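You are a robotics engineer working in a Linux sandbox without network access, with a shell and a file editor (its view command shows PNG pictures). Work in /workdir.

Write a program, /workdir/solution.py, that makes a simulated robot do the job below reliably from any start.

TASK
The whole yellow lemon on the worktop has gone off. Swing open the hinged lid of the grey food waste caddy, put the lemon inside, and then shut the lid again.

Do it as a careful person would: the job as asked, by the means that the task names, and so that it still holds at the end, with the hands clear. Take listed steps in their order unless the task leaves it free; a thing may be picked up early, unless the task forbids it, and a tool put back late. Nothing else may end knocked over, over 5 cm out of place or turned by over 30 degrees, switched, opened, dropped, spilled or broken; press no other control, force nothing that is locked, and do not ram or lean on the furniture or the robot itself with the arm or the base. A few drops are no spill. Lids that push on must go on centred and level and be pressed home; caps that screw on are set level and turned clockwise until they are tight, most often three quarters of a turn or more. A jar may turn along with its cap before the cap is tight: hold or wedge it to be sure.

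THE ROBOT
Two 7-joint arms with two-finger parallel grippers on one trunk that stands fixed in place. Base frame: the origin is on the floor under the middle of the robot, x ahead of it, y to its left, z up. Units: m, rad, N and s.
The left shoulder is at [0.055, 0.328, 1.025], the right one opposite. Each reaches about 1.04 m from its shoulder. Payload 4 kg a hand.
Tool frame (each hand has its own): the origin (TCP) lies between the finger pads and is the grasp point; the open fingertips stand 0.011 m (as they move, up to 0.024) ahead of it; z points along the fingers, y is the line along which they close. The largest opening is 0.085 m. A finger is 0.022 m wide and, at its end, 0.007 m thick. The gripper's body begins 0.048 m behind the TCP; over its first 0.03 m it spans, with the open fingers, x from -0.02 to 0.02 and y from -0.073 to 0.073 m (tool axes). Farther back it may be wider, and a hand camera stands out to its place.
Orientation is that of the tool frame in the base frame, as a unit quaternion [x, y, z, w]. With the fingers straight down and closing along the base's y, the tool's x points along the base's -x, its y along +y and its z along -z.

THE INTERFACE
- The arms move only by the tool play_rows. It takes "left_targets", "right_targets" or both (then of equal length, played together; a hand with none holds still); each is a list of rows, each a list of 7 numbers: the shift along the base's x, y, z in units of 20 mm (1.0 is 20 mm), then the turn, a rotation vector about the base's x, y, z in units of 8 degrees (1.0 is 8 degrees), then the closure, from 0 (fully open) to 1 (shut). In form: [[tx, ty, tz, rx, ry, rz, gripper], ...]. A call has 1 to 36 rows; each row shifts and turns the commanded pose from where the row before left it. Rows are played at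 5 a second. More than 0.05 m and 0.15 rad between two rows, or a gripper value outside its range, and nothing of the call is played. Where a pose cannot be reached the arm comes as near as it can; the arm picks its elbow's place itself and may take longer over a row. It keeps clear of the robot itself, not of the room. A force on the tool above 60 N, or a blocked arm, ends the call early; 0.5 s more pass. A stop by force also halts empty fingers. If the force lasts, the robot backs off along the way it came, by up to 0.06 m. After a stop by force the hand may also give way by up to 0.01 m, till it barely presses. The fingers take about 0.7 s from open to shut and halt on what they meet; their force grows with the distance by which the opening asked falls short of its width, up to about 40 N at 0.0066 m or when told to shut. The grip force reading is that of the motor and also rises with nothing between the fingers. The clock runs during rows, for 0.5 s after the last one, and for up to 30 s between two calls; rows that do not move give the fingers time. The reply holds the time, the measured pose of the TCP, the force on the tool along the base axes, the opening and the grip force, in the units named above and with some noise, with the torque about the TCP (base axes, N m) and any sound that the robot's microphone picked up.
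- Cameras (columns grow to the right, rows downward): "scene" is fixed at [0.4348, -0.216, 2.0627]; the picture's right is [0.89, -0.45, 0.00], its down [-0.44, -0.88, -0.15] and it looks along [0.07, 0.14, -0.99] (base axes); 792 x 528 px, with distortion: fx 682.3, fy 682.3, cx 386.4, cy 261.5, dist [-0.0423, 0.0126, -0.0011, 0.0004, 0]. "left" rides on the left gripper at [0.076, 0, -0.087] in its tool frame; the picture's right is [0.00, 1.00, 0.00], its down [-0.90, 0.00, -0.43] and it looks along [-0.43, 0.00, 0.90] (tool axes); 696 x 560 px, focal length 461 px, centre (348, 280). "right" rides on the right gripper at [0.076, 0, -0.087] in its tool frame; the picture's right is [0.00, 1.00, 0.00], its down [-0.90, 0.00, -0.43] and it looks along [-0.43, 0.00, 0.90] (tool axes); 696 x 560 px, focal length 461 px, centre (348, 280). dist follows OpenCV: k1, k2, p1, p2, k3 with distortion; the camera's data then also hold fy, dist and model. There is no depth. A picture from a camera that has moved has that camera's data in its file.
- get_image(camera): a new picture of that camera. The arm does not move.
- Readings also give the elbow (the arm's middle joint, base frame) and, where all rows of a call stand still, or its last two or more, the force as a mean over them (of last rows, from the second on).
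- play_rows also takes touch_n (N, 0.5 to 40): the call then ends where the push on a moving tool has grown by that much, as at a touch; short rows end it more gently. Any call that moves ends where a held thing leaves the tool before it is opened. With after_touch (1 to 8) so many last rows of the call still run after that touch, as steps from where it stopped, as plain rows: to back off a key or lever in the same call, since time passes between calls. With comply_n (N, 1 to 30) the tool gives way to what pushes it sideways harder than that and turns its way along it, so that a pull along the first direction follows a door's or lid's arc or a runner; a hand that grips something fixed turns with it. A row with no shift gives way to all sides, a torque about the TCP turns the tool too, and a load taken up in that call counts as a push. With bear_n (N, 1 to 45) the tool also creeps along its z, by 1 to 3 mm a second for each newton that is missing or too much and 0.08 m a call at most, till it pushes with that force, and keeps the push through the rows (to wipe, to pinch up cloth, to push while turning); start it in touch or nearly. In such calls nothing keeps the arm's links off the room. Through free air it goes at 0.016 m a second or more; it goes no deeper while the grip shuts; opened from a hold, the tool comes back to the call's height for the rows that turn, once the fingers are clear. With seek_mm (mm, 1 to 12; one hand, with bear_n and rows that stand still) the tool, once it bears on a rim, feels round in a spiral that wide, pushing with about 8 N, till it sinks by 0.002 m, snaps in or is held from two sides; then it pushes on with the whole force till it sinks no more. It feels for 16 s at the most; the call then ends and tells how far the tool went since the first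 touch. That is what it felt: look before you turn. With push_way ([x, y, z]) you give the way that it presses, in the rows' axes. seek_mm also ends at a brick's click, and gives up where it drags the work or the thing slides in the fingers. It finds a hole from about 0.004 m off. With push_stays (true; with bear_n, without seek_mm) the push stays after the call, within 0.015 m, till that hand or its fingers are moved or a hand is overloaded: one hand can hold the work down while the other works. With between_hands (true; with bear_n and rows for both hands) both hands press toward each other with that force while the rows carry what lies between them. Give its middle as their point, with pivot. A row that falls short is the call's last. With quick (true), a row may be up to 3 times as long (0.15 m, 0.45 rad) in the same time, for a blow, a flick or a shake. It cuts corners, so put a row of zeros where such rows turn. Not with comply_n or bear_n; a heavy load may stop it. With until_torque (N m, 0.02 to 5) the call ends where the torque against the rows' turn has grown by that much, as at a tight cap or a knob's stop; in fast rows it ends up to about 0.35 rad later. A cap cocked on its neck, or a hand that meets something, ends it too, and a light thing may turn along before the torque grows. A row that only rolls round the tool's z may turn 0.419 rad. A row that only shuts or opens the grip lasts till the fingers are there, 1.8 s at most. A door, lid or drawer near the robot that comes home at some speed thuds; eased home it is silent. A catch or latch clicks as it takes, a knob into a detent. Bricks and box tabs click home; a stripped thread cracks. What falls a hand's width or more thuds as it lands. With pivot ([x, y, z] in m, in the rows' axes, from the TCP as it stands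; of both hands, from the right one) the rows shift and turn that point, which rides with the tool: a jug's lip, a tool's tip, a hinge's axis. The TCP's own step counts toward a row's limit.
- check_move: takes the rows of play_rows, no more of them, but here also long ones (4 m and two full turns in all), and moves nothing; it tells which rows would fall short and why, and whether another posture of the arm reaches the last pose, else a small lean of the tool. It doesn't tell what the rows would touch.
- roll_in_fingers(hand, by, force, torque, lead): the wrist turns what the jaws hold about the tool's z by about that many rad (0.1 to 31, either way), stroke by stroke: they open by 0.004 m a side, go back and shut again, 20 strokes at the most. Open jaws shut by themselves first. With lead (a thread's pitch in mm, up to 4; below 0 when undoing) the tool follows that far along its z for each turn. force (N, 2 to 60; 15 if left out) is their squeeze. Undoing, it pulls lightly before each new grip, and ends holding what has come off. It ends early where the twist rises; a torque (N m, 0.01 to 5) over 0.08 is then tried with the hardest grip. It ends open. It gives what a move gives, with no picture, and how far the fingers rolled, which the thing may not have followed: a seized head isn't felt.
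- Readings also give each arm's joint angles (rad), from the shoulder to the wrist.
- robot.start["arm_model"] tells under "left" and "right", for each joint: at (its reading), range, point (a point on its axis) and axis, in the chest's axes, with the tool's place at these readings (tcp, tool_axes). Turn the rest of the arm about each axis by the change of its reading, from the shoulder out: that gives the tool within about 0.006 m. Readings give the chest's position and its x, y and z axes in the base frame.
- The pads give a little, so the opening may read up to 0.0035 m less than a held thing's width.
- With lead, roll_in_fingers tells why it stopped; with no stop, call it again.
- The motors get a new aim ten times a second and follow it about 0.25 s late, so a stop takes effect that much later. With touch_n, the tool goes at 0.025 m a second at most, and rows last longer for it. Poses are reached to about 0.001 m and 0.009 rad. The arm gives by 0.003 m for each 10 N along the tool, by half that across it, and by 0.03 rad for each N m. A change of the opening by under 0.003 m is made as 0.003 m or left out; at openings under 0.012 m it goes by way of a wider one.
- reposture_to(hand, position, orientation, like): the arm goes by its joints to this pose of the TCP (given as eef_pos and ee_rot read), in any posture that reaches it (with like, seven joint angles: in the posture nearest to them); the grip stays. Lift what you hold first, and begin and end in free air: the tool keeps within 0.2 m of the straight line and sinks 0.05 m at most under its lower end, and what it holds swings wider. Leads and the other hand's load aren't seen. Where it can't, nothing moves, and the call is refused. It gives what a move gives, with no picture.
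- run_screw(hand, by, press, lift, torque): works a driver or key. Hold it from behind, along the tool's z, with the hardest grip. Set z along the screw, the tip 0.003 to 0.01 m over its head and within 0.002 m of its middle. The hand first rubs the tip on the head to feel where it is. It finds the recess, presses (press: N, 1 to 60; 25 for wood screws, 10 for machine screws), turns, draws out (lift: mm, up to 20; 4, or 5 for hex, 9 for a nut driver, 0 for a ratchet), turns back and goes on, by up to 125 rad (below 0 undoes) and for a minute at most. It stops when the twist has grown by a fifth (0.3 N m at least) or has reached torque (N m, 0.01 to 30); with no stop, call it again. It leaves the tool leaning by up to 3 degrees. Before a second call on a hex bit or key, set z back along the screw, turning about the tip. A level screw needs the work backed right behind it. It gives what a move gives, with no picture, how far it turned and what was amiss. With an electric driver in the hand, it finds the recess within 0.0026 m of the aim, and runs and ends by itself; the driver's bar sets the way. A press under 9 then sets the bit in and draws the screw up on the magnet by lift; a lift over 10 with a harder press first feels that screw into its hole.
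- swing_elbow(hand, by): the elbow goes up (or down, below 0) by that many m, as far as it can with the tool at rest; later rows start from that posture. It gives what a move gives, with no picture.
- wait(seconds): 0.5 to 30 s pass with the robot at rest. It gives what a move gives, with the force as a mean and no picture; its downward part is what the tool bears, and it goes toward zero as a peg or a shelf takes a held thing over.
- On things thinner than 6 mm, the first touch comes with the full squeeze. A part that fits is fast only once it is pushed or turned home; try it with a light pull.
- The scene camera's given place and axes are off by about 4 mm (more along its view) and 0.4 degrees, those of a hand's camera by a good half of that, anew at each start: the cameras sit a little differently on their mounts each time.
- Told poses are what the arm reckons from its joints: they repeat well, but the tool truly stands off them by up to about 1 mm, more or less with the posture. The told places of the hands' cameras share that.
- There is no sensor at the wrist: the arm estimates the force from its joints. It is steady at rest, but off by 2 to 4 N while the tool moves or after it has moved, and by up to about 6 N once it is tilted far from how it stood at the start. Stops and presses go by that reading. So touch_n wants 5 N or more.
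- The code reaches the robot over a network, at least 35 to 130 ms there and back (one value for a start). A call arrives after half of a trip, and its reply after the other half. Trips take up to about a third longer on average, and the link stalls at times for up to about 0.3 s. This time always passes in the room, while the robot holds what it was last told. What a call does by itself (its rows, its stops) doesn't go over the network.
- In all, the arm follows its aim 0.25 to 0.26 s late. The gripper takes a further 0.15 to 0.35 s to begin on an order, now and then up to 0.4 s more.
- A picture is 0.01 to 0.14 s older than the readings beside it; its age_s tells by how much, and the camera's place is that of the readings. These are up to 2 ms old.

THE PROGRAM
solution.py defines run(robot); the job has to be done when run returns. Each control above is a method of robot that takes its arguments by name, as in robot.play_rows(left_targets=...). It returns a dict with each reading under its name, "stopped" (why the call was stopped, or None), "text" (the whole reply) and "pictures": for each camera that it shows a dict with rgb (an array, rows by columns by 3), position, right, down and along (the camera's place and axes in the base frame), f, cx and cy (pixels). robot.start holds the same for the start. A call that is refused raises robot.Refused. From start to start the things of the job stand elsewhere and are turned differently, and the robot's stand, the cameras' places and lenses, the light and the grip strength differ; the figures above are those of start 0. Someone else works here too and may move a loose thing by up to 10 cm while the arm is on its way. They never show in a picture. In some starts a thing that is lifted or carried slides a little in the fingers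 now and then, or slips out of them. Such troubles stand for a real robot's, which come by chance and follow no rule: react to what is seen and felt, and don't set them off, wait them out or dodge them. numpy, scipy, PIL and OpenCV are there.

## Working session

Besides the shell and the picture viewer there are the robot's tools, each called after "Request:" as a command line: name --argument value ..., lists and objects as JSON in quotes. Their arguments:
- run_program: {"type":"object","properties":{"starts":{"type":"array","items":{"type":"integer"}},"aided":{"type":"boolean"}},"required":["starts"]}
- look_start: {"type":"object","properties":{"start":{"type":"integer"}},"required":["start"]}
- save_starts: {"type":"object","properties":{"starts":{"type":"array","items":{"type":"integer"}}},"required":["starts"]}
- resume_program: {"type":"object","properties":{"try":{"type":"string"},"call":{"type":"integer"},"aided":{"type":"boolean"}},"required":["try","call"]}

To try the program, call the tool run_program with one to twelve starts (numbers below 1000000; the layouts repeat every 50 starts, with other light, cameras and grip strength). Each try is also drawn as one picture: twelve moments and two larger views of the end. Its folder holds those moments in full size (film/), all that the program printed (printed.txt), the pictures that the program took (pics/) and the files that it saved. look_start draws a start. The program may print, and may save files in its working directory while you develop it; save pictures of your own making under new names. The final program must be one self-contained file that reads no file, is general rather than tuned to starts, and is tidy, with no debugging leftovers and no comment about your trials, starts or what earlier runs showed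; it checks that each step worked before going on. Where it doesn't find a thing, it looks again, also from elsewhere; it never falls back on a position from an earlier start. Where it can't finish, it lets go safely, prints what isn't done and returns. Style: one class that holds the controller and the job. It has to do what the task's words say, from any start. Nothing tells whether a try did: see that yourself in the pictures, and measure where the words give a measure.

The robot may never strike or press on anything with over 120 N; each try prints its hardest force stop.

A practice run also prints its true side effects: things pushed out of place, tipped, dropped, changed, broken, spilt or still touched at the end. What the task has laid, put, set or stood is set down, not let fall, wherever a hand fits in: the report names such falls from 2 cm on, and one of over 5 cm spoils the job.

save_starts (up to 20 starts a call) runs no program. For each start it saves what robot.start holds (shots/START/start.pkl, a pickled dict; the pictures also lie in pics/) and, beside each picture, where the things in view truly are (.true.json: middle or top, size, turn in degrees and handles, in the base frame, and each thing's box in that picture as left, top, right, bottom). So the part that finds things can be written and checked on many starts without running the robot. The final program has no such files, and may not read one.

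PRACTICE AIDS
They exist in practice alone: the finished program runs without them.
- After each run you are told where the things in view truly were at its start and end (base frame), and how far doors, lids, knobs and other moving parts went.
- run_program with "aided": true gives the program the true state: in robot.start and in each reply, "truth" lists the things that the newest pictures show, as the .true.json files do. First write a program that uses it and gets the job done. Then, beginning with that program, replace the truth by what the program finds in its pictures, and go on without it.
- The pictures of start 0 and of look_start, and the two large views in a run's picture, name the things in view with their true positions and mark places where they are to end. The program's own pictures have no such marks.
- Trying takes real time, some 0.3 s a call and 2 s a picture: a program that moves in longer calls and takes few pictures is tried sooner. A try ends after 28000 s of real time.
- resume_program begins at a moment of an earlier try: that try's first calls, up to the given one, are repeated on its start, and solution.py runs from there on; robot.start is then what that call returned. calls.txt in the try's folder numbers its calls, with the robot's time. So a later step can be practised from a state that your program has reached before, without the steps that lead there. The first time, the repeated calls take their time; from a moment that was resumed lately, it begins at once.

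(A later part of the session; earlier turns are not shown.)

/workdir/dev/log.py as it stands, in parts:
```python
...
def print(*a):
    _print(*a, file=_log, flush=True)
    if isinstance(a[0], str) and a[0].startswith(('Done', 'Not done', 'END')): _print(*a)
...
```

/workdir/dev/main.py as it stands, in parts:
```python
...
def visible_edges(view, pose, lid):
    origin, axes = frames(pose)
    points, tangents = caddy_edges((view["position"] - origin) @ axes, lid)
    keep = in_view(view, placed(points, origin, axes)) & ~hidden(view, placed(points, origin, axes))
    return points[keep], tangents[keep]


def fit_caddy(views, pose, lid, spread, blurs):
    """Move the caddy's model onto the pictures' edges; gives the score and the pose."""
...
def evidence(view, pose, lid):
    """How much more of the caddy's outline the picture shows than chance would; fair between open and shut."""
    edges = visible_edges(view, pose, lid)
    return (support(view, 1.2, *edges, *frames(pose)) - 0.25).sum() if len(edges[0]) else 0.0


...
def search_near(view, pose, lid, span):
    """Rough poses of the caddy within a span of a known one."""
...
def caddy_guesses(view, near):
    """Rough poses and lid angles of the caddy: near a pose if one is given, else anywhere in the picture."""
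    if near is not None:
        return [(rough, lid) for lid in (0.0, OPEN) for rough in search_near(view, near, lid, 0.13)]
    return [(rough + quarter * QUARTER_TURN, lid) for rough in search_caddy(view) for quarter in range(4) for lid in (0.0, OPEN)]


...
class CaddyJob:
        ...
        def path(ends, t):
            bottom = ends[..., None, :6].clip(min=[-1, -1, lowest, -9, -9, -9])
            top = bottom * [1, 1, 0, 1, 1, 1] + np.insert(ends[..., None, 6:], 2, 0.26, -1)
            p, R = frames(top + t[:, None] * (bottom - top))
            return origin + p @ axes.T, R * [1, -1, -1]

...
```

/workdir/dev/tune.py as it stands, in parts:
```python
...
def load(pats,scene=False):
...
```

View /tmp/a.png

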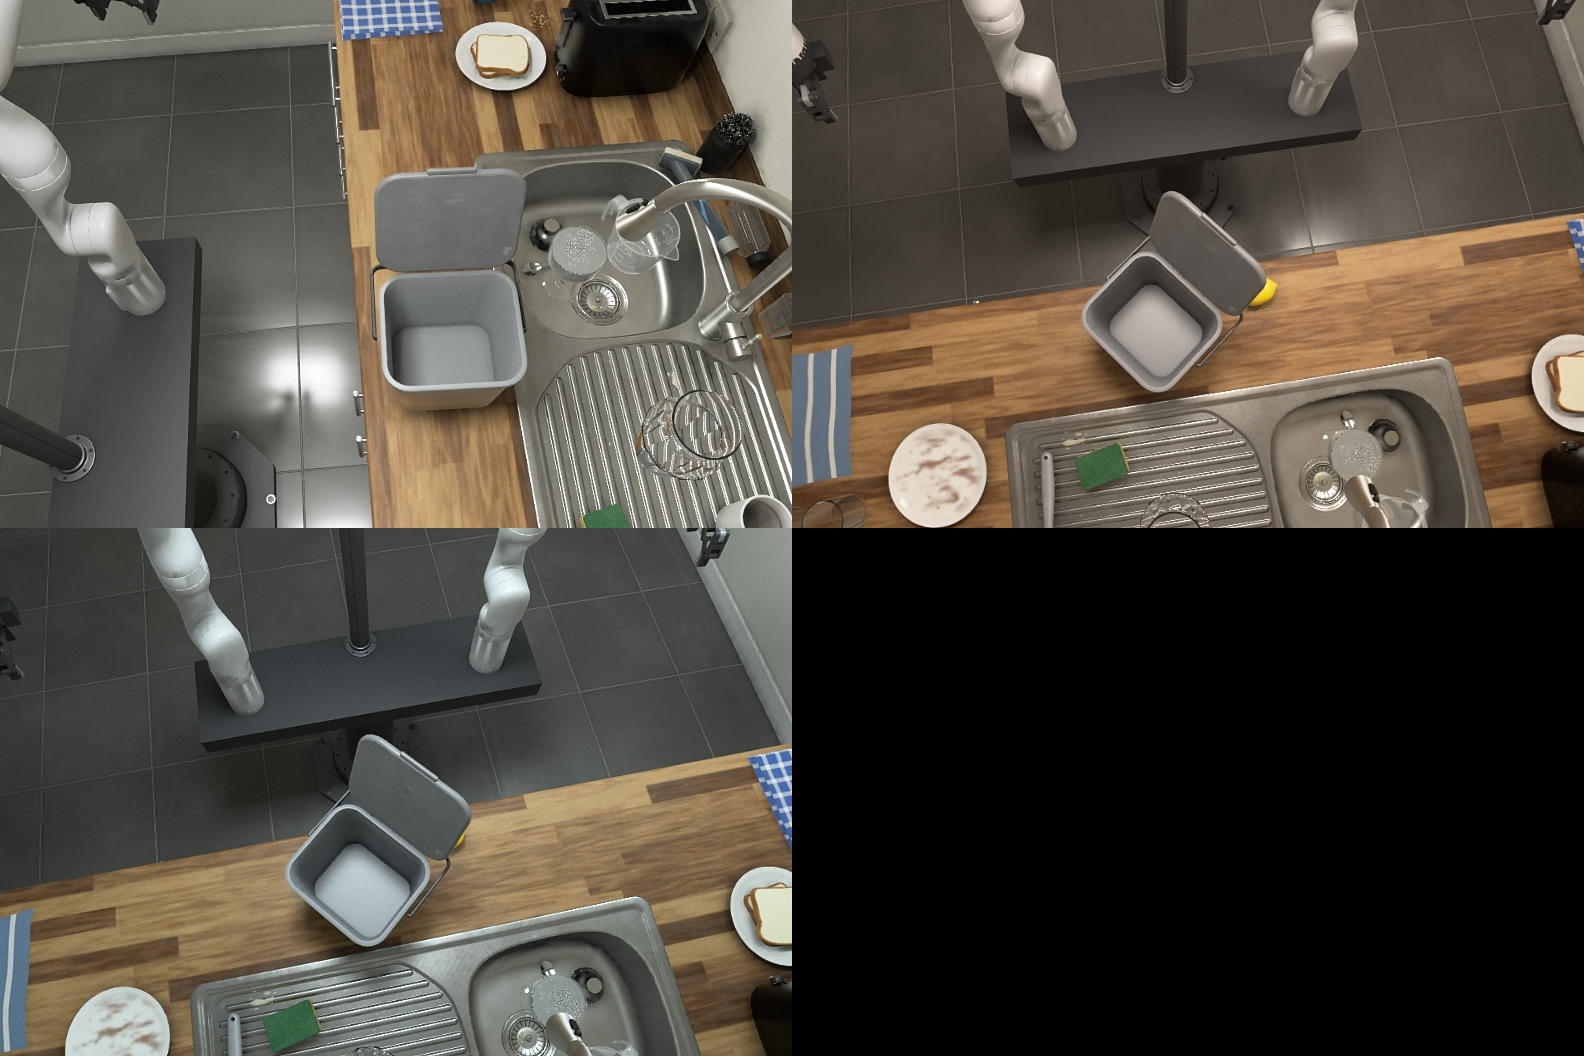

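Request:
run_program --starts '[2,20,7,76]' --aided true

```text
start 2: the program ran to its end; ended at 276 s after 100 calls; force stops 0; side effects: none; picture: runs/026_start2/film.png
truly, at the start (base frame, m): food waste caddy lid middle [0.649, 0.057, 1.095], turned to -0.0 degrees (shut 0.0, open 108.0); lemon middle [0.606, 0.3, 0.928]; food waste caddy middle [0.649, 0.058, 0.994], turned -3.0 degrees; food waste caddy handle middle [0.654, 0.152, 1.053], turned to -94.0 degrees (shut -94.0, open 94.0)
truly, at the end (base frame, m): food waste caddy lid middle [0.65, 0.076, 1.095], turned to -0.0 degrees (shut 0.0, open 108.0); lemon middle [0.651, 0.051, 0.932]; food waste caddy middle [0.65, 0.077, 0.994], turned -3.0 degrees
truly, parts that move: food waste caddy lid turns from 0 (shut) to 108 (open) degrees: -0 at the start, -0 to 108 on the way, -0 at the end; food waste caddy handle turns from -94 (shut) to 94 (open) degrees: -94 at the start, -94 to -94 on the way, -94 at the end; spray rocker turns from 12 (shut) to 0 (open) degrees: 0 at the start, 0 to 0 on the way, 0 at the end; spray head slides from 0 (shut) to 150 (open) mm: -0 at the start, -0 to -0 on the way, -0 at the end; pause button slides from 3 (shut) to 0 (open) mm: -0 at the start, -0 to -0 on the way, -0 at the end; strainer knob slides from 0 (shut) to 4 (open) mm: 0 at the start, 0 to 0 on the way, 0 at the end
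Done: the lemon lies in the caddy and the lid is shut.
END 276.0 cpu 44

start 20: the program ran to its end; ended at 293 s after 110 calls; force stops 0; side effects: none; picture: runs/026_start20/film.png
truly, at the start (base frame, m): food waste caddy lid middle [0.654, -0.123, 1.095], turned to -0.0 degrees (shut 0.0, open 108.0); lemon middle [0.574, 0.077, 0.928]; food waste caddy middle [0.653, -0.122, 0.994], turned 41.0 degrees; food waste caddy handle middle [0.592, -0.051, 1.053], turned to -94.0 degrees (shut -94.0, open 94.0)
truly, at the end (base frame, m): food waste caddy lid middle [0.63, -0.159, 1.095], turned to -0.0 degrees (shut 0.0, open 108.0); lemon middle [0.606, -0.158, 0.932]; food waste caddy middle [0.63, -0.158, 0.994], turned 37.0 degrees
truly, parts that move: food waste caddy lid turns from 0 (shut) to 108 (open) degrees: -0 at the start, -0 to 108 on the way, -0 at the end; food waste caddy handle turns from -94 (shut) to 94 (open) degrees: -94 at the start, -94 to -94 on the way, -94 at the end; pause button slides from 3 (shut) to 0 (open) mm: -0 at the start, -0 to -0 on the way, -0 at the end; spray rocker turns from 12 (shut) to 0 (open) degrees: 0 at the start, 0 to 0 on the way, 0 at the end; spray head slides from 0 (shut) to 150 (open) mm: -0 at the start, -0 to -0 on the way, -0 at the end
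Done: the lemon lies in the caddy and the lid is shut.
END 293.3 cpu 48

start 7: the program ran to its end; ended at 268 s after 102 calls; force stops 0; side effects: none; picture: runs/026_start7/film.png
truly, at the start (base frame, m): food waste caddy lid middle [0.424, -0.526, 1.096], turned to -0.0 degrees (shut 0.0, open 108.0); lemon middle [0.669, -0.226, 0.928]; food waste caddy middle [0.424, -0.527, 0.995], turned 144.0 degrees; food waste caddy handle middle [0.368, -0.602, 1.054], turned to -94.0 degrees (shut -94.0, open 94.0); sponge middle [0.414, -0.824, 0.914]; greasy plate middle [0.159, -1.036, 0.91], turned -135.0 degrees
truly, at the end (base frame, m): food waste caddy lid middle [0.422, -0.526, 1.096], turned to -0.0 degrees (shut 0.0, open 108.0); lemon middle [0.408, -0.513, 0.933]; food waste caddy middle [0.422, -0.527, 0.995], turned 145.0 degrees; food waste caddy handle middle [0.368, -0.604, 1.054], turned to -94.0 degrees (shut -94.0, open 94.0); sponge middle [0.414, -0.824, 0.914]
truly, parts that move: food waste caddy lid turns from 0 (shut) to 108 (open) degrees: -0 at the start, -0 to 108 on the way, -0 at the end; food waste caddy handle turns from -94 (shut) to 94 (open) degrees: -94 at the start, -94 to -94 on the way, -94 at the end; pause button slides from 3 (shut) to 0 (open) mm: -0 at the start, -0 to -0 on the way, -0 at the end; spray rocker turns from 12 (shut) to 0 (open) degrees: 0 at the start, 0 to 0 on the way, 0 at the end; spray head slides from 0 (shut) to 150 (open) mm: -0 at the start, -0 to -0 on the way, -0 at the end; tap spout turns from -29 (shut) to 75 (open) degrees: -29.3 at the start, -29.3 to -29.3 on the way, -29.3 at the end; strainer knob slides from 0 (shut) to 4 (open) mm: 0 at the start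, 0 to 0 on the way, 0 at the end
Done: the lemon lies in the caddy and the lid is shut.
END 268.3 cpu 46

start 76: the program ran to its end; ended at 311 s after 115 calls; force stops 0; side effects: none; picture: runs/026_start76/film.png
truly, at the start (base frame, m): food waste caddy lid middle [0.691, -0.221, 1.096], turned to -0.0 degrees (shut 0.0, open 108.0); lemon middle [0.592, 0.04, 0.928]; food waste caddy middle [0.691, -0.221, 0.995], turned 94.0 degrees; food waste caddy handle middle [0.597, -0.227, 1.053], turned to -94.0 degrees (shut -94.0, open 94.0)
truly, at the end (base frame, m): food waste caddy lid middle [0.638, -0.155, 1.095], turned to -0.0 degrees (shut 0.0, open 108.0); lemon middle [0.646, -0.187, 0.932]; food waste caddy middle [0.637, -0.155, 0.994], turned 99.0 degrees
truly, parts that move: food waste caddy lid turns from 0 (shut) to 108 (open) degrees: -0 at the start, -0 to 108 on the way, -0 at the end; food waste caddy handle turns from -94 (shut) to 94 (open) degrees: -94 at the start, -94 to -94 on the way, -94 at the end; spray head slides from 0 (shut) to 150 (open) mm: -0 at the start, -0 to -0 on the way, -0 at the end; tap lever turns from 0 (shut) to 24 (open) degrees: 0 at the start, 0 to 0 on the way, 0 at the end
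Done: the lemon lies in the caddy and the lid is shut.
END 310.8 cpu 50
```

```bash
cd /workdir; for s in 2 20 7 76; do echo "== $s"; grep -E '!!|##|False|HANDOVER|find_caddy|edge|lemon' runs/026_start$s/log.txt | cut -c1-200; done; python - <<'EOF'
import pickle, numpy as np, sys, cv2
sys.path.insert(0,'dev')
import main as M
from PIL import Image
rows=[]
for f in ['026_start2','026_start20','026_start7','026_start76']:
    vs=pickle.load(open(f'runs/{f}/views.pkl','rb'))
    pv=[v for v in vs if v['why']=='pan']
    for grp in (pv[:6],pv[6:12]):
        rows.append(np.hstack([cv2.resize(v['view']['rgb'],(278,224)) for v in grp]))
        out=[]
        for v in grp:
            view=v['view']
            fits=[(view,M.fit_caddy([view],r,l,0.008,(3,1.5,0.8))[1],l) for r,l in M.caddy_guesses(view,None)]
            b=max(fits,key=lambda f:M.evidence(*f))
            c=v['truth']['food waste caddy']
            out.append('%.0f(%.0fmm,%.0f,%.0f)'%(M.evidence(*b),1000*np.linalg.norm(b[1][:2]-c['centre'][:2]),(np.degrees(b[1][3])-c['yaw']+90+180)%360-180,np.degrees(b[2]-v['lid'])))
        print(f,*out)
Image.fromarray(np.vstack(rows)).save('/tmp/a.png')
EOF
```

```text
== 2
 60.4 find_caddy [ 0.652  0.061  0.9    4.664 -0.002 -0.001] 0 true [0.649 0.058] lid -0 xy err [3. 3.] tab err(u,s,n) [-2.9  2.5  0.1]
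 60.4 edge [1. 0. 0.] 0.5068167195320792
132.6 lemon None [0.606, 0.3, 0.928] []
132.6 inside False [0.606, 0.3, 0.928]
132.6 lemon None [0.606, 0.3, 0.928] []
132.6 inside False [0.606, 0.3, 0.928]
166.3 lemon (array([0.61 , 0.3  , 0.929]), -0.07) [0.606, 0.3, 0.928] 
174.4 lemon (array([0.609, 0.3  , 0.929]), 3.05) [0.606, 0.3, 0.928] 
176.9 lemon (array([0.609, 0.3  , 0.929]), 3.04) [0.606, 0.3, 0.928] 
276.0 find_caddy [ 0.651  0.074  0.9    4.658 -0.001  0.001] 0 true [0.65  0.077] lid -0 xy err [ 1. -3.] tab err(u,s,n) [2.6 2.1 0.1]
276.0 edge [1. 0. 0.] 0.5068167195320792
Done: the lemon lies in the caddy and the lid is shut.
== 20
 61.7 find_caddy [ 0.653 -0.121  0.902  5.424 -0.003 -0.004] 0 true [ 0.653 -0.122] lid -0 xy err [0. 1.] tab err(u,s,n) [-1.6  1.3  2.1]
 61.7 edge [1. 0. 0.] 0.5084453869756144
 96.3 confirm False score 0.07 true [ 0.632 -0.166] lid -0 xy err [21. 46.] tab err(u,s,n) [-20.7  51.1   2. ]
101.1 swing False
108.8 find_caddy [ 0.635 -0.162  0.899  5.357  0.001  0.001] 0 true [ 0.632 -0.166] lid -0 xy err [3. 4.] tab err(u,s,n) [-0.8  4.  -1. ]
108.8 edge [1. 0. 0.] 0.5084453869756144
160.9 lemon None [0.574, 0.077, 0.928] []
160.9 inside False [0.574, 0.077, 0.928]
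160.9 lemon None [0.574, 0.077, 0.928] []
160.9 inside False [0.574, 0.077, 0.928]
195.5 lemon None [0.574, 0.077, 0.928] [(array([0.574, 0.082, 0.929]), np.float64(-1.4379850855955305), array([0.056, 0.078]))]
195.5 inside False [0.574, 0.077, 0.928]
195.5 lemon (array([0.574, 0.079, 0.929]), -1.47) [0.574, 0.077, 0.928] 
211.3 lemon (array([0.573, 0.08 , 0.929]), -1.46) [0.574, 0.077, 0.928] 
213.0 lemon (array([0.572, 0.082, 0.929]), -1.46) [0.574, 0.077, 0.928] 
293.3 find_caddy [ 0.632 -0.156  0.899  5.37  -0.001 -0.   ] 0 true [ 0.63  -0.158] lid -0 xy err [2. 2.] tab err(u,s,n) [-0.   3.7 -0.9]
293.3 edge [1. 0. 0.] 0.5084453869756144
Done: the lemon lies in the caddy and the lid is shut.
== 7
 63.1 find_caddy [ 0.424 -0.527  0.9    0.937  0.001  0.001] 0 true [ 0.424 -0.527] lid -0 xy err [0. 0.] tab err(u,s,n) [ 0.7 -1.2 -0.6]
 63.1 edge [ 0.695 -0.719  0.   ] 0.5086226269639258
134.1 lemon None [0.669, -0.226, 0.928] []
134.1 inside False [0.669, -0.226, 0.928]
134.1 lemon None [0.669, -0.226, 0.928] []
134.1 inside False [0.669, -0.226, 0.928]
168.7 lemon None [0.669, -0.226, 0.928] [(array([ 0.672, -0.224,  0.929]), np.float64(0.3363402730791885), array([0.058, 0.076]))]
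168.7 inside False [0.669, -0.226, 0.928]
168.7 lemon (array([ 0.669, -0.223,  0.929]), -2.79) [0.669, -0.226, 0.928] 
180.7 lemon (array([ 0.672, -0.225,  0.929]), -2.84) [0.669, -0.226, 0.928] 
182.2 lemon (array([ 0.673, -0.224,  0.929]), -2.84) [0.669, -0.226, 0.928] 
268.3 find_caddy [ 0.417 -0.534  0.899  0.967  0.003 -0.003] 0 true [ 0.422 -0.527] lid -0 xy err [-5. -7.] tab err(u,s,n) [-8.6  0.4 -1.1]
268.3 edge [ 0.695 -0.719  0.   ] 0.5086226269639258
Done: the lemon lies in the caddy and the lid is shut.
== 76
 63.5 find_caddy [ 0.691 -0.219  0.901  0.062  0.001  0.   ] 0 true [ 0.691 -0.221] lid -0 xy err [0. 2.] tab err(u,s,n) [ 1.5  2.1 -2.3]
 63.5 edge [1. 0. 0.] 0.5060294661759297
108.2 swing False
116.4 find_caddy [ 0.633 -0.155  0.9    0.158  0.002  0.003] 0 true [ 0.647 -0.153] lid -0 xy err [-14.  -2.] tab err(u,s,n) [-12.4  -0.3  -0.3]
116.4 edge [1. 0. 0.] 0.5060294661759297
165.8 lemon None [0.592, 0.04, 0.928] []
165.8 inside False [0.592, 0.04, 0.928]
165.8 lemon None [0.592, 0.04, 0.928] []
165.8 inside False [0.592, 0.04, 0.928]
200.8 lemon None [0.592, 0.04, 0.928] [(array([0.591, 0.043, 0.929]), np.float64(-1.6806872461415256), array([0.058, 0.079]))]
200.8 inside False [0.592, 0.04, 0.928]
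200.8 lemon (array([0.592, 0.045, 0.929]), -1.73) [0.592, 0.04, 0.928] 
212.2 lemon (array([0.591, 0.043, 0.929]), -1.72) [0.592, 0.04, 0.928] 
214.0 lemon (array([0.591, 0.044, 0.929]), -1.73) [0.592, 0.04, 0.928] 
294.5   ## heard: thud
310.8 find_caddy [ 0.624 -0.157  0.9    0.151  0.002  0.002] 0 true [ 0.637 -0.155] lid -0 xy err [-13.  -2.] tab err(u,s,n) [-12.6   0.1  -0.4]
310.8 edge [1. 0. 0.] 0.5060294661759297
Done: the lemon lies in the caddy and the lid is shut.Traceback (most recent call last):
  File "<stdin>", line 10, in <module>
    return _nx.concatenate(arrs, 1, dtype=dtype, casting=casting)
           ~~~~~~~~~~~~~~~^^^^^^^^^^^^^^^^^^^^^^^^^^^^^^^^^^^^^^^
ValueError: need at least one array to concatenate
```

View /tmp/a.png

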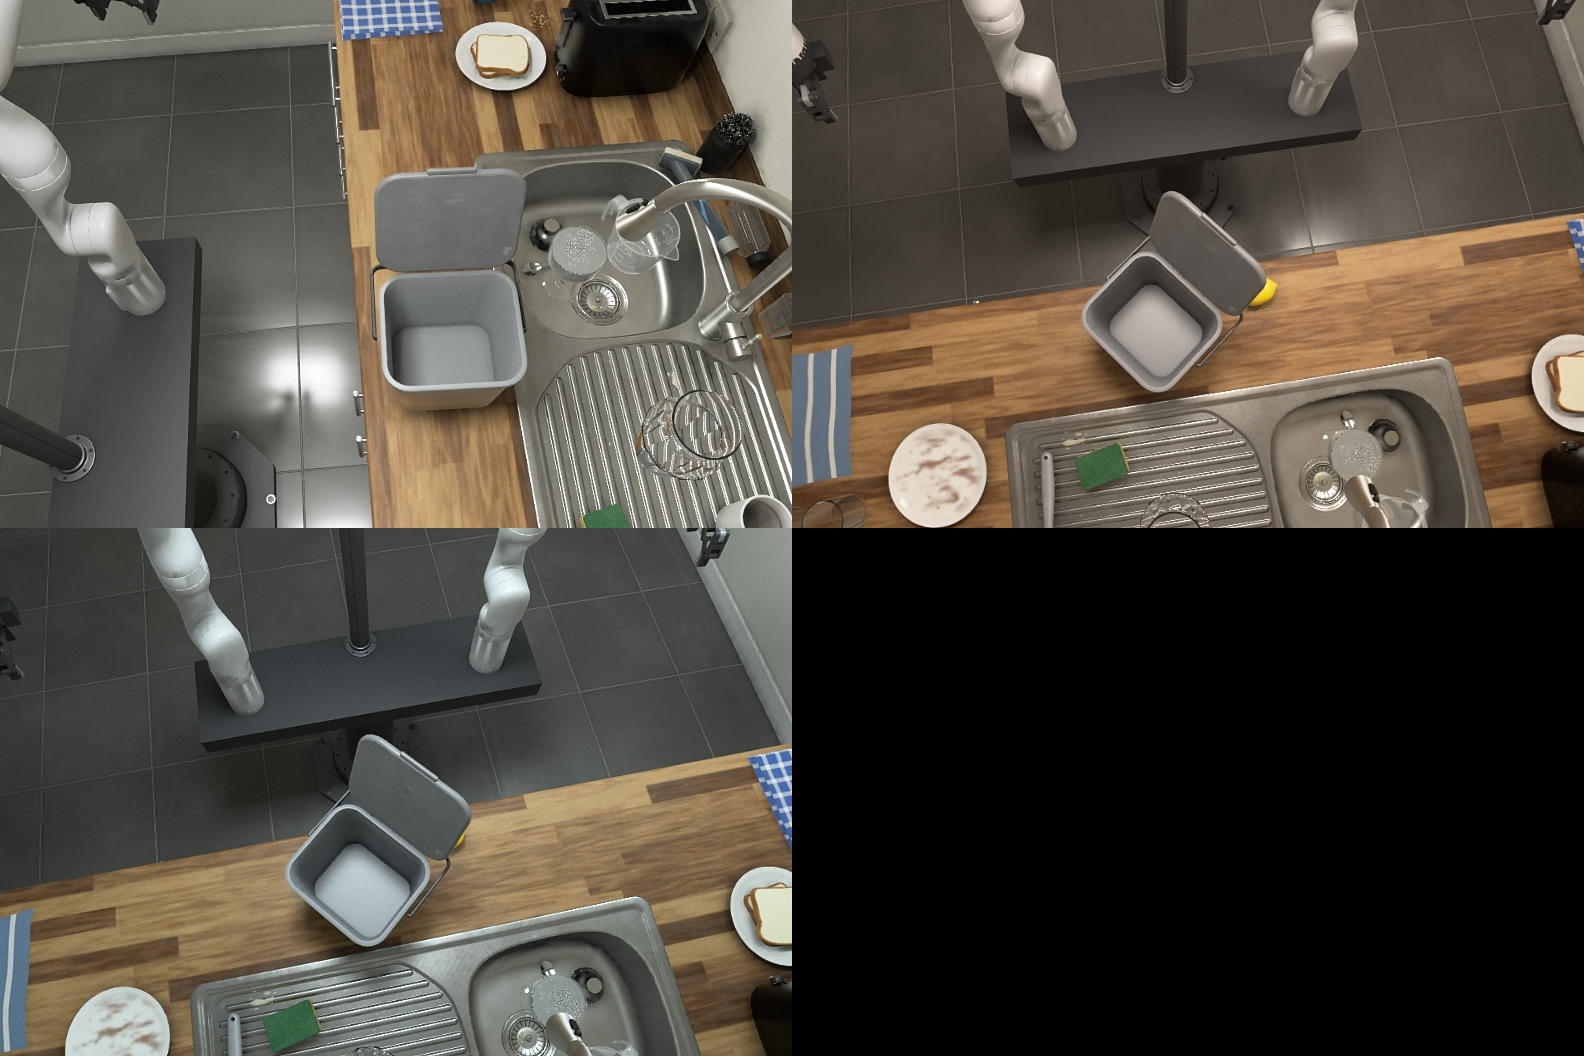

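```bash
cd /workdir && cut -c1-250 runs/026_start76/log.txt | grep -v route; python - <<'EOF'
import pickle, numpy as np, sys, cv2
sys.path.insert(0,'dev')
import main as M
from PIL import Image
rows=[]
for f in ['026_start2','026_start20','026_start7','026_start76']:
    vs=pickle.load(open(f'runs/{f}/views.pkl','rb'))
    pv=[v for v in vs if v['camera']!='scene' and v['view']['position'][2]>1.5 and v['view']['position'][0]<0.4 and abs(v['view']['position'][2]-1.543)<.015]
    print(len(pv))
    for grp in (pv[:6],pv[6:12]):
        rows.append(np.hstack([cv2.resize(v['view']['rgb'],(278,224)) for v in grp]))
        out=[]
        for v in grp:
            view=v['view']
            fits=[(view,M.fit_caddy([view],r,l,0.008,(3,1.5,0.8))[1],l) for r,l in M.caddy_guesses(view,None)]
            b=max(fits,key=lambda f:M.evidence(*f))
            c=v['truth'].get('food waste caddy') or vs[-1]['truth']['food waste caddy']
            out.append('%.0f(%.0fmm,%.0f,%.0f)'%(M.evidence(*b),1000*np.linalg.norm(b[1][:2]-c['centre'][:2]),(np.degrees(b[1][3])-c['yaw']+90+180)%360-180,np.degrees(b[2]-v['lid'])))
        print(f,*out)
Image.fromarray(np.vstack(rows)).save('/tmp/b.png')
EOF
```

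```text
 63.5 find_caddy [ 0.691 -0.219  0.901  0.062  0.001  0.   ] 0 true [ 0.691 -0.221] lid -0 xy err [0. 2.] tab err(u,s,n) [ 1.5  2.1 -2.3]
 63.5 edge [1. 0. 0.] 0.5060294661759297
 63.5 SWING 1.0 right [-0.009  0.     1.   ] [ 27.5   2.5 -27.5 -57.5]
 92.8 at right [ 0.623 -0.223  1.25 ] elbow off 0.048 -> 0.048 [-0.01  0.45 -0.52  0.73  0.35  1.62 -0.28]
 92.8 survey 0.0020 score 0.47 true [ 0.691 -0.221] lid -0 xy err [0. 0.] tab err(u,s,n) [ 0.8  0.3 -1.4]
 95.6 at right [ 0.755 -0.218  1.189] elbow off 0.051 -> 0.051 [ 0.02  0.65 -0.5   0.67  0.45  1.34 -0.27]
 95.6 confirm True score 0.34 true [ 0.691 -0.221] lid -0 xy err [0. 0.] tab err(u,s,n) [ 1.3  0.4 -2.1]
 97.7 confirm True score 0.21 true [ 0.647 -0.153] lid -0 xy err [ 44. -68.] tab err(u,s,n) [ 41.1 -80.4   1.1]
103.1 grip right 0.0655 0.0651 0.1 [1.9, 0.7, 0.9]
103.1 back_off 0.0651 [1.9, 0.7, 0.9] [0.038, 0.794, -0.468, 0.628, 0.454, 1.297, -0.257]
108.2 swing False
116.4 at right [ 0.138 -0.677  1.177] elbow off 0.005 -> 0.005 [-1.33 -0.    0.03  1.45 -0.    1.55 -0.  ]
116.4 find_caddy [ 0.633 -0.155  0.9    0.158  0.002  0.003] 0 true [ 0.647 -0.153] lid -0 xy err [-14.  -2.] tab err(u,s,n) [-12.4  -0.3  -0.3]
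116.4 edge [1. 0. 0.] 0.5060294661759297
116.4 SWING 0.7 right [-0.009  0.     1.   ] [ 22.5   0.  -30.  -60. ]
126.5 at right [ 0.581 -0.166  1.256] elbow off 0.057 -> 0.057 [ 0.07  0.47 -0.64  0.69  0.42  1.75 -0.33]
126.5 survey 0.0126 score 0.53 true [ 0.647 -0.153] lid -0 xy err [-2.  0.] tab err(u,s,n) [-0.1  1.   0.9]
129.5 at right [ 0.717 -0.141  1.19 ] elbow off 0.061 -> 0.061 [ 0.11  0.67 -0.62  0.64  0.54  1.45 -0.3 ]
129.5 confirm True score 0.42 true [ 0.647 -0.153] lid -0 xy err [-1.  1.] tab err(u,s,n) [0.3 1.3 0.7]
131.4 confirm True score 0.34 true [ 0.647 -0.153] lid -0 xy err [-1.  0.] tab err(u,s,n) [ 0.9  0.7 -0.2]
137.7 grip right 0.0655 0.0699 22.5 [1.3, -0.1, 1.8]
151.1 back_off 0.0699 [-0.7, 0.4, 6.0] [-0.309, -0.188, -0.586, 1.497, 0.002, 1.0, -0.15]
158.1 at right [ 0.433 -0.19   1.354] elbow off 0.093 -> 0.093 [-0.27 -0.29 -0.47  1.36 -0.08  1.23 -0.08]
158.1 survey 0.0068 score 0.64 true [ 0.638 -0.156] lid 108 xy err [2. 3.] tab err(u,s,n) [-0.4  0.8 -0.1]
158.1 swing True
165.8 at right [ 0.138 -0.676  1.178] elbow off 0.007 -> 0.007 [-0.95 -0.02  0.4   1.46  0.01  1.55 -0.  ]
165.8 lemon None [0.592, 0.04, 0.928] []
165.8 inside False [0.592, 0.04, 0.928]
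165.8 lemon None [0.592, 0.04, 0.928] []
165.8 inside False [0.592, 0.04, 0.928]
200.8 lemon None [0.592, 0.04, 0.928] [(array([0.591, 0.043, 0.929]), np.float64(-1.6806872461415256), array([0.058, 0.079]))]
200.8 inside False [0.592, 0.04, 0.928]
200.8 lemon (array([0.592, 0.045, 0.929]), -1.73) [0.592, 0.04, 0.928] 
200.8 appraise left [0.592 0.045 0.929] [0.01  0.607 0.24 ]
200.8 appraise right [0.592 0.045 0.929] [0.412 0.599 2.919]
212.2 at left [0.592 0.044 1.041] elbow off 0.033 -> 0.033 [ 0.4   0.78 -0.26  0.74  0.19  1.65 -1.99]
212.2 lemon (array([0.591, 0.043, 0.929]), -1.72) [0.592, 0.04, 0.928] 
214.0 at left [0.589 0.049 0.995] elbow off 0.039 -> 0.039 [ 0.35  0.75 -0.27  0.94  0.15  1.45 -2.  ]
214.0 lemon (array([0.591, 0.044, 0.929]), -1.73) [0.592, 0.04, 0.928] 
220.4 grip left 0.0000 0.05 36.9 [1.0, 1.1, 2.8]
222.2 PICK left True 0.05
229.6 at left [ 0.602 -0.122  1.161] elbow off 0.072 -> 0.036 [ 0.5   0.68 -0.35  0.66  0.09  1.33 -0.1 ]
229.6 survey 0.0032 score 0.52 true [ 0.638 -0.156] lid 108 xy err [-0.  1.] tab err(u,s,n) [0.2 0.8 0.8]
242.1   .. left None [("left joints allow a turn about the tool's z of", [3.316, -3.316])] [2.8, -2.9, 3.2] [-1.23   0.26   4.068] 0.010 [0.522, 0.988, -0.339, 0.74, 0.07, 1.047, -0.068]
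243.8 grip left 0.0720 0.0722 0.1 [1.3, -0.4, 1.1]
243.8 set_down [ 0.64  -0.181  0.955] [ 0.64  -0.181  0.939] tilt 25
250.2 inside True [0.647, -0.187, 0.932]
250.2 PUT left True [0.647, -0.187, 0.932] true [ 0.638 -0.156] lid 108 xy err [-0.  1.] tab err(u,s,n) [0.2 0.8 0.8]
250.2 SWING 0.7 right [-0.009  0.     1.   ] [ 22.5   0.  -30.  -60. ]
261.2 at left [0.137 0.676 1.177] elbow off 0.008 -> 0.008 [-0.97 -0.02  0.39  1.47  0.    1.54  0.01]
269.3 at right [ 0.4   -0.193  1.364] elbow off 0.176 -> 0.092 [ 0.   -0.34 -0.33  1.39  0.05  1.25 -0.21]
269.3 survey 0.0018 score 0.63 true [ 0.638 -0.156] lid 108 xy err [0. 2.] tab err(u,s,n) [-0.1  1.   0.2]
271.6 at right [ 0.408 -0.193  1.357] elbow off 0.085 -> 0.085 [ 0.01 -0.33 -0.32  1.41  0.04  1.22 -0.19]
271.6 confirm True score 0.62 true [ 0.638 -0.156] lid 108 xy err [0. 3.] tab err(u,s,n) [0.1 0.6 0.1]
273.8 confirm True score 0.60 true [ 0.638 -0.156] lid 108 xy err [1. 2.] tab err(u,s,n) [-0.3  0.7  0.2]
279.4 grip right 0.0655 0.0699 19.5 [1.5, -1.2, 0.4]
294.5   ## heard: thud
294.5 back_off 0.0699 [-1.9, -2.2, 5.3] [0.185, 0.757, -0.354, 0.642, 0.337, 1.393, -0.243]
302.7 at right [ 0.584 -0.164  1.254] elbow off 0.035 -> 0.035 [ 0.18  0.44 -0.37  0.7   0.26  1.71 -0.25]
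302.7 survey 0.0029 score 0.52 true [ 0.637 -0.155] lid -0 xy err [-1.  1.] tab err(u,s,n) [0.1 1.3 1.1]
302.7 swing True
310.8 at right [ 0.138 -0.677  1.178] elbow off 0.006 -> 0.006 [-1.06 -0.01  0.29  1.46  0.    1.55  0.  ]
310.8 find_caddy [ 0.624 -0.157  0.9    0.151  0.002  0.002] 0 true [ 0.637 -0.155] lid -0 xy err [-13.  -2.] tab err(u,s,n) [-12.6   0.1  -0.4]
310.8 edge [1. 0. 0.] 0.5060294661759297
Done: the lemon lies in the caddy and the lid is shut.
END 310.8 cpu 50
12
026_start2 14(633mm,98,108) 52(5mm,1,0) 51(3mm,1,0) 20(865mm,-91,0) 29(2mm,0,0) 55(4mm,0,0)
026_start2 16(346mm,1,-108) 77(3mm,0,0) 61(1mm,1,0) 19(882mm,-91,-108) 31(1mm,-0,0) 78(2mm,0,0)
12
026_start20 22(733mm,49,108) 41(3mm,-0,0) 62(1mm,-0,0) 18(720mm,-135,0) 46(5mm,0,0) 43(5mm,1,0)
026_start20 22(768mm,53,0) 13(810mm,-168,0) 67(1mm,-0,0) 19(681mm,-132,-108) 82(3mm,0,0) 81(2mm,0,0)
12
026_start7 20(1111mm,170,0) 19(605mm,84,0) 21(7mm,-4,0) 50(0mm,-0,0) 19(102mm,81,108) 6(667mm,82,0)
026_start7 18(1114mm,171,-108) 18(609mm,84,-108) 20(8mm,-4,-108) 78(1mm,-0,0) 26(2mm,-0,0) 9(670mm,81,-108)
12
026_start76 17(1022mm,176,0) 13(396mm,176,0) 36(3mm,-0,0) 23(625mm,172,0) 52(2mm,-0,0) 33(2mm,-0,0)
026_start76 20(766mm,-9,0) 24(12mm,-1,-108) 68(0mm,0,0) 23(684mm,167,-108) 94(2mm,0,0) 79(2mm,0,0)
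```

View /tmp/b.png

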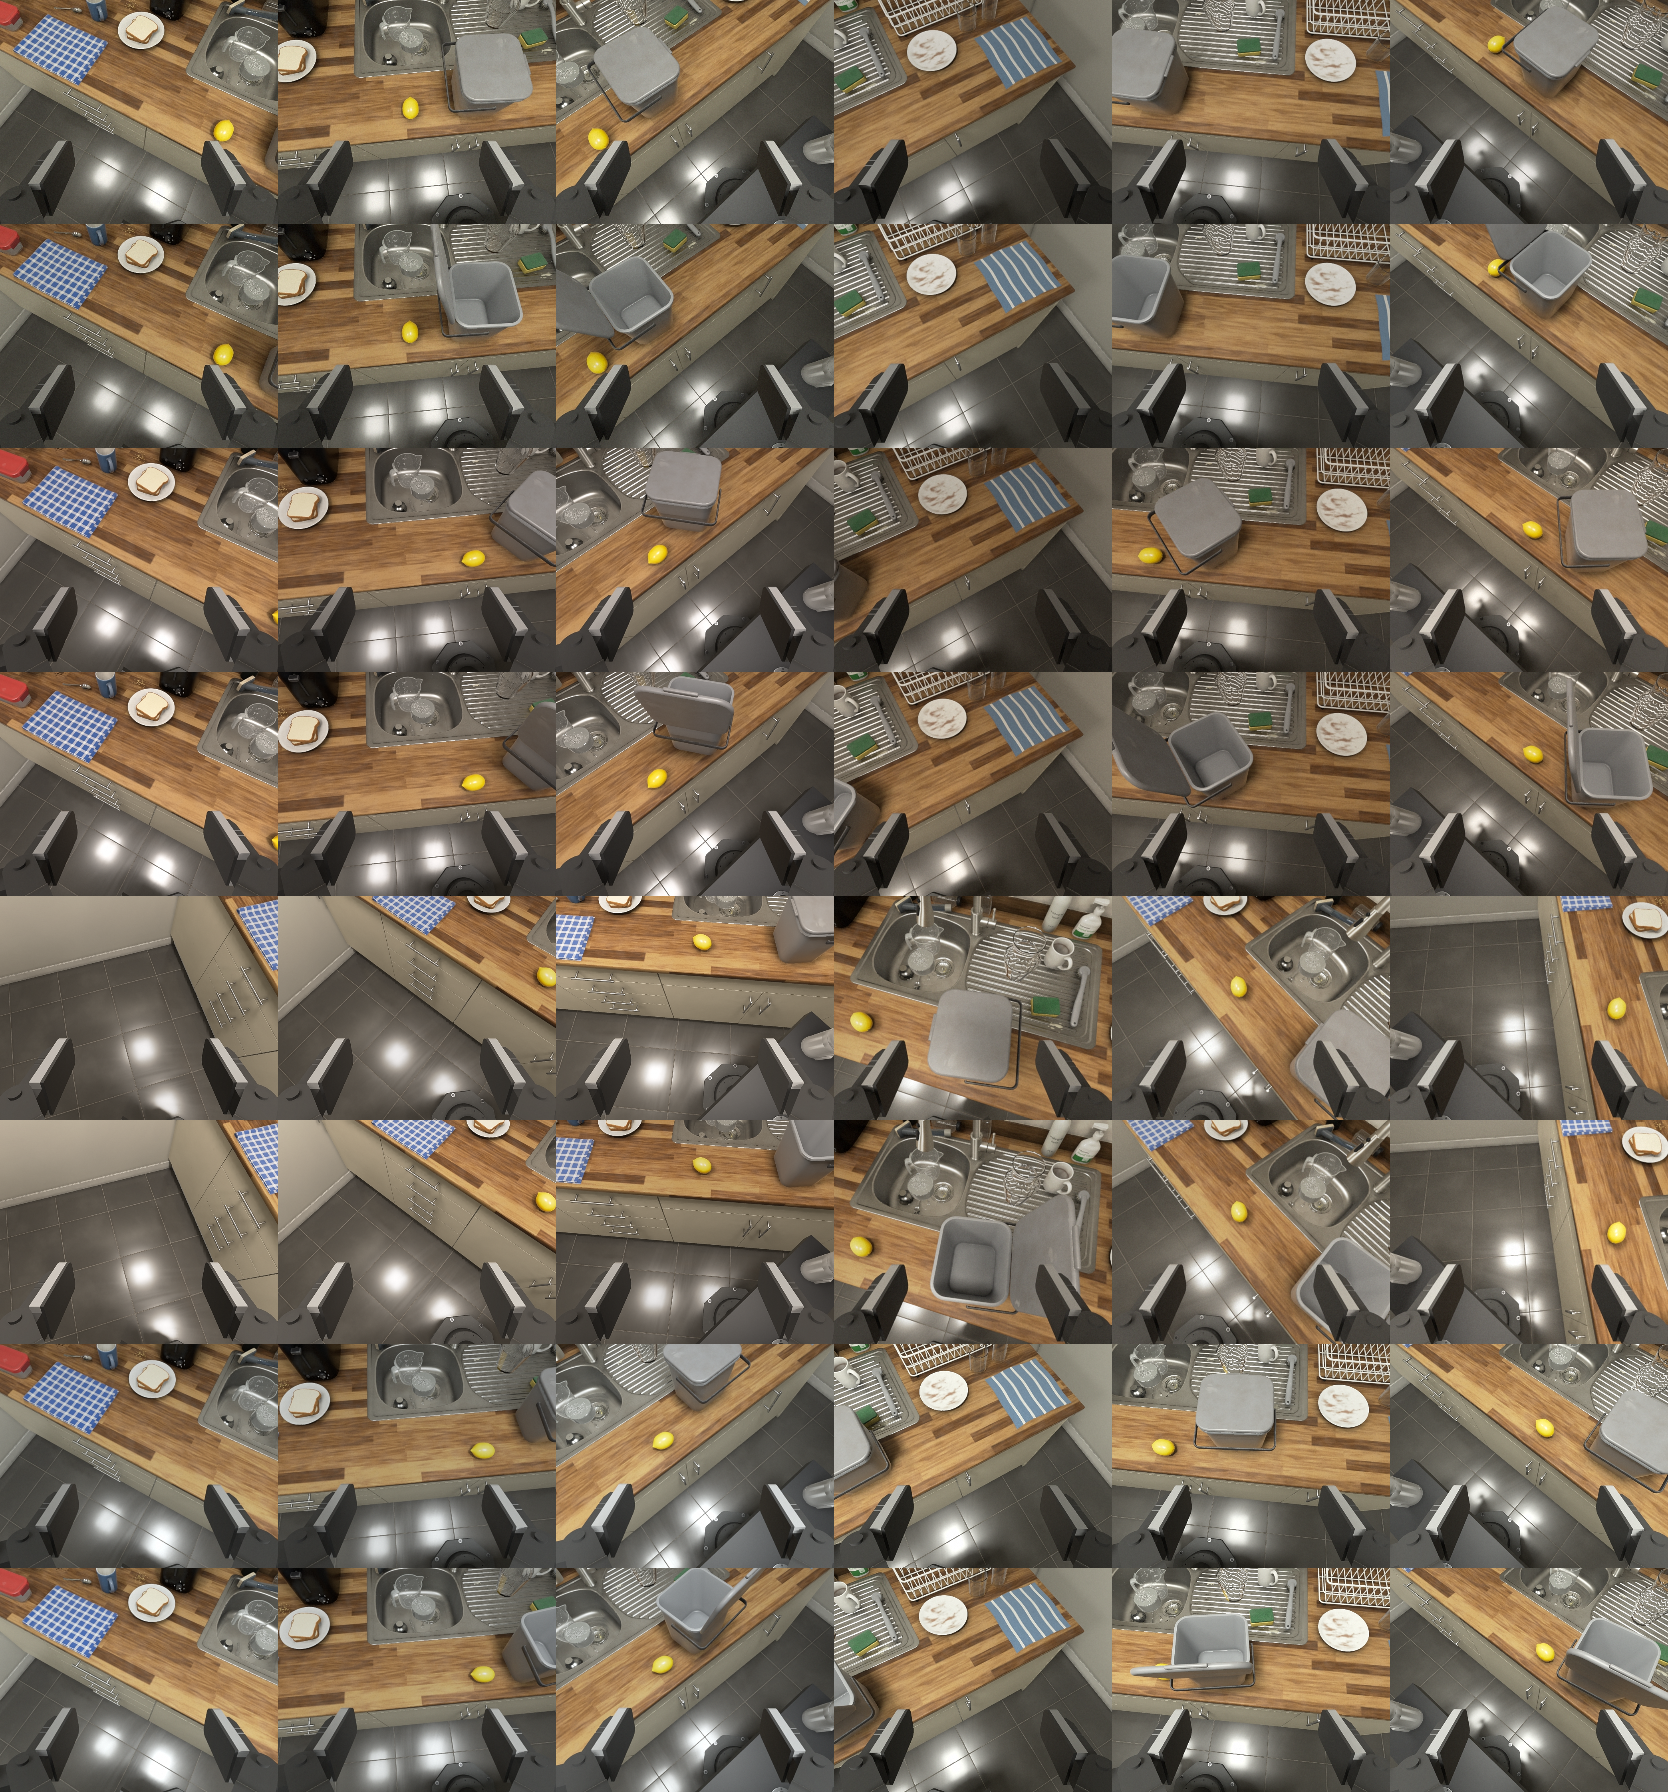

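```bash
cd /workdir && cat > dev/cf.py <<'EOF'
import pickle, numpy as np, sys, glob, re
sys.path.insert(0,'dev')
import main as M
np.set_printoptions(precision=2,suppress=True)
res=[]
for f in sorted(glob.glob('runs/02[0456]_*/views.pkl')+glob.glob('runs/01[6-9]_*/views.pkl')):
    vs=pickle.load(open(f,'rb'))
    log=open(f.replace('views.pkl','log.txt')).read()
    for t,ok,u,s,n in re.findall(r'([\d.]+) confirm (\w+) .*tab err\(u,s,n\) \[\s*(\S+)\s+(\S+)\s+([^\] ]+)',log):
        k=[i for i,v in enumerate(vs) if abs(v['t']-float(t))<0.06 and v['camera']!='scene']
        if not k: continue
        k=k[-1]; v,b=vs[k],vs[k-1]
        moved=np.hypot(float(u),float(s))>12
        view,pose,lid=v['view'],v['caddy'],v['lid']
        before=M.fit_caddy([b['view']],pose,lid,0.0015,(2.5,1.2))[0]
        now,p=M.fit_caddy([view],pose,lid,0.0015,(2.5,1.2))
        now0=M.fit_caddy([view],pose,lid,0.0005,(1.2,))[0]
        e=M.evidence(view,p,lid)
        alts=[M.fit_caddy([view],r,lid,0.005,(3,1.5))[1] for r in M.search_near(view,pose,lid,0.1)]
        alts=[a for a in alts if np.linalg.norm(a[:2]-p[:2])>0.02]
        ea=max([M.evidence(view,a,lid) for a in alts],default=-99)
        n=len(M.visible_edges(view,p,lid)[0])
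        res.append((moved,lid>0,before,now,now0,e,ea,n))
        if moved or now0/before<0.7 or ea>e-3: print(f[5:16],t,'MOVED' if moved else '',ok,'lid',lid>0,'before %.2f now %.2f %.2f ratio %.2f ev %.0f alt %.0f n %d'%(before,now,now0,now0/before,e,ea,n),flush=True)
        view.pop('gradients',None); b['view'].pop('gradients',None)
pickle.dump(res,open('/tmp/cf.pkl','wb')); print(len(res))
EOF
timeout 570 python dev/cf.py
```

```text
Traceback (most recent call last):
  File "/workdir/dev/cf.py", line 8, in <module>
    log=open(f.replace('views.pkl','log.txt')).read()
        ~~~~^^^^^^^^^^^^^^^^^^^^^^^^^^^^^^^^^^
FileNotFoundError: [Errno 2] No such file or directory: 'runs/016_start1/log.txt'
```

```bash
cd /workdir && sed -i "s#    vs=pickle.load(open(f,'rb'))#    if not __import__('os').path.exists(f.replace('views.pkl','log.txt')): continue\n    vs=pickle.load(open(f,'rb'))#" dev/cf.py && timeout 570 python dev/cf.py
```

```text
020_start11 63.8  True lid False before 0.56 now 0.50 0.45 ratio 0.81 ev 41 alt 38 n 162
020_start11 65.9  True lid False before 0.50 now 0.53 0.48 ratio 0.97 ev 27 alt 64 n 92
020_start11 130.1  True lid False before 0.57 now 0.46 0.45 ratio 0.79 ev 35 alt 36 n 161
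020_start11 132.3  True lid False before 0.49 now 0.53 0.49 ratio 1.01 ev 28 alt 68 n 94
020_start11 159.5  True lid False before 0.56 now 0.51 0.48 ratio 0.86 ev 43 alt 40 n 162
020_start11 295.0  True lid True before 0.58 now 0.50 0.53 ratio 0.91 ev 19 alt 17 n 77
020_start13 33.2  True lid False before 0.45 now 0.32 0.31 ratio 0.69 ev 2 alt -3 n 50
020_start17 34.6  True lid False before 0.43 now 0.38 0.39 ratio 0.91 ev 7 alt 5 n 53
020_start5/ 31.7  True lid False before 0.48 now 0.38 0.41 ratio 0.85 ev 10 alt 8 n 76
020_start6/ 35.6  True lid False before 0.51 now 0.55 0.53 ratio 1.04 ev 24 alt 30 n 80
020_start9/ 132.5  True lid True before 0.51 now 0.49 0.49 ratio 0.95 ev 10 alt 9 n 43
024_start11 37.2  True lid False before 0.51 now 0.57 0.55 ratio 1.08 ev 35 alt 64 n 108
024_start12 38.9  True lid False before 0.40 now 0.37 0.37 ratio 0.91 ev 5 alt 3 n 41
024_start18 38.3 MOVED False lid False before 0.56 now 0.10 0.08 ratio 0.14 ev -8 alt -1 n 53
024_start20 40.0 MOVED False lid False before 0.41 now 0.16 0.16 ratio 0.39 ev -4 alt 8 n 38
024_start23 35.8  True lid False before 0.52 now 0.61 0.61 ratio 1.18 ev 61 alt 68 n 165
024_start26 36.6  True lid False before 0.48 now 0.34 0.32 ratio 0.66 ev 6 alt 4 n 65
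024_start26 38.5  True lid False before 0.34 now 0.37 0.37 ratio 1.11 ev 6 alt 9 n 49
024_start28 37.6  True lid False before 0.37 now 0.34 0.33 ratio 0.91 ev 5 alt 7 n 54
024_start7/ 34.8  True lid False before 0.39 now 0.25 0.25 ratio 0.65 ev -0 alt 1 n 50
024_start7/ 135.5  True lid True before 0.44 now 0.44 0.44 ratio 0.99 ev 9 alt 8 n 43
025_start23 35.9 MOVED True lid False before 0.52 now 0.45 0.44 ratio 0.85 ev 37 alt 53 n 164
025_start23 38.0 MOVED False lid False before 0.47 now 0.17 0.16 ratio 0.34 ev -6 alt -1 n 79
025_start28 37.8  True lid False before 0.37 now 0.36 0.36 ratio 0.99 ev 6 alt 7 n 53
025_start61 36.1  True lid False before 0.56 now 0.50 0.48 ratio 0.87 ev 41 alt 38 n 161
025_start61 38.2  True lid False before 0.50 now 0.58 0.59 ratio 1.18 ev 39 alt 69 n 110
025_start68 38.0 MOVED False lid False before 0.55 now 0.08 0.07 ratio 0.13 ev -8 alt 10 n 48
025_start70 200.3  True lid True before 0.59 now 0.55 0.55 ratio 0.93 ev 13 alt 15 n 43
026_start20 96.3 MOVED False lid False before 0.41 now 0.06 0.07 ratio 0.17 ev -10 alt 9 n 49
026_start7/ 95.6  True lid False before 0.38 now 0.23 0.23 ratio 0.62 ev -1 alt -2 n 51
026_start7/ 229.5  True lid True before 0.43 now 0.40 0.40 ratio 0.93 ev 6 alt 8 n 43
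026_start76 95.6  True lid False before 0.47 now 0.34 0.34 ratio 0.71 ev 6 alt 5 n 66
026_start76 97.7 MOVED True lid False before 0.34 now 0.30 0.21 ratio 0.63 ev 2 alt 8 n 46
026_start76 131.4  True lid False before 0.44 now 0.36 0.35 ratio 0.79 ev 6 alt 6 n 53
160
```

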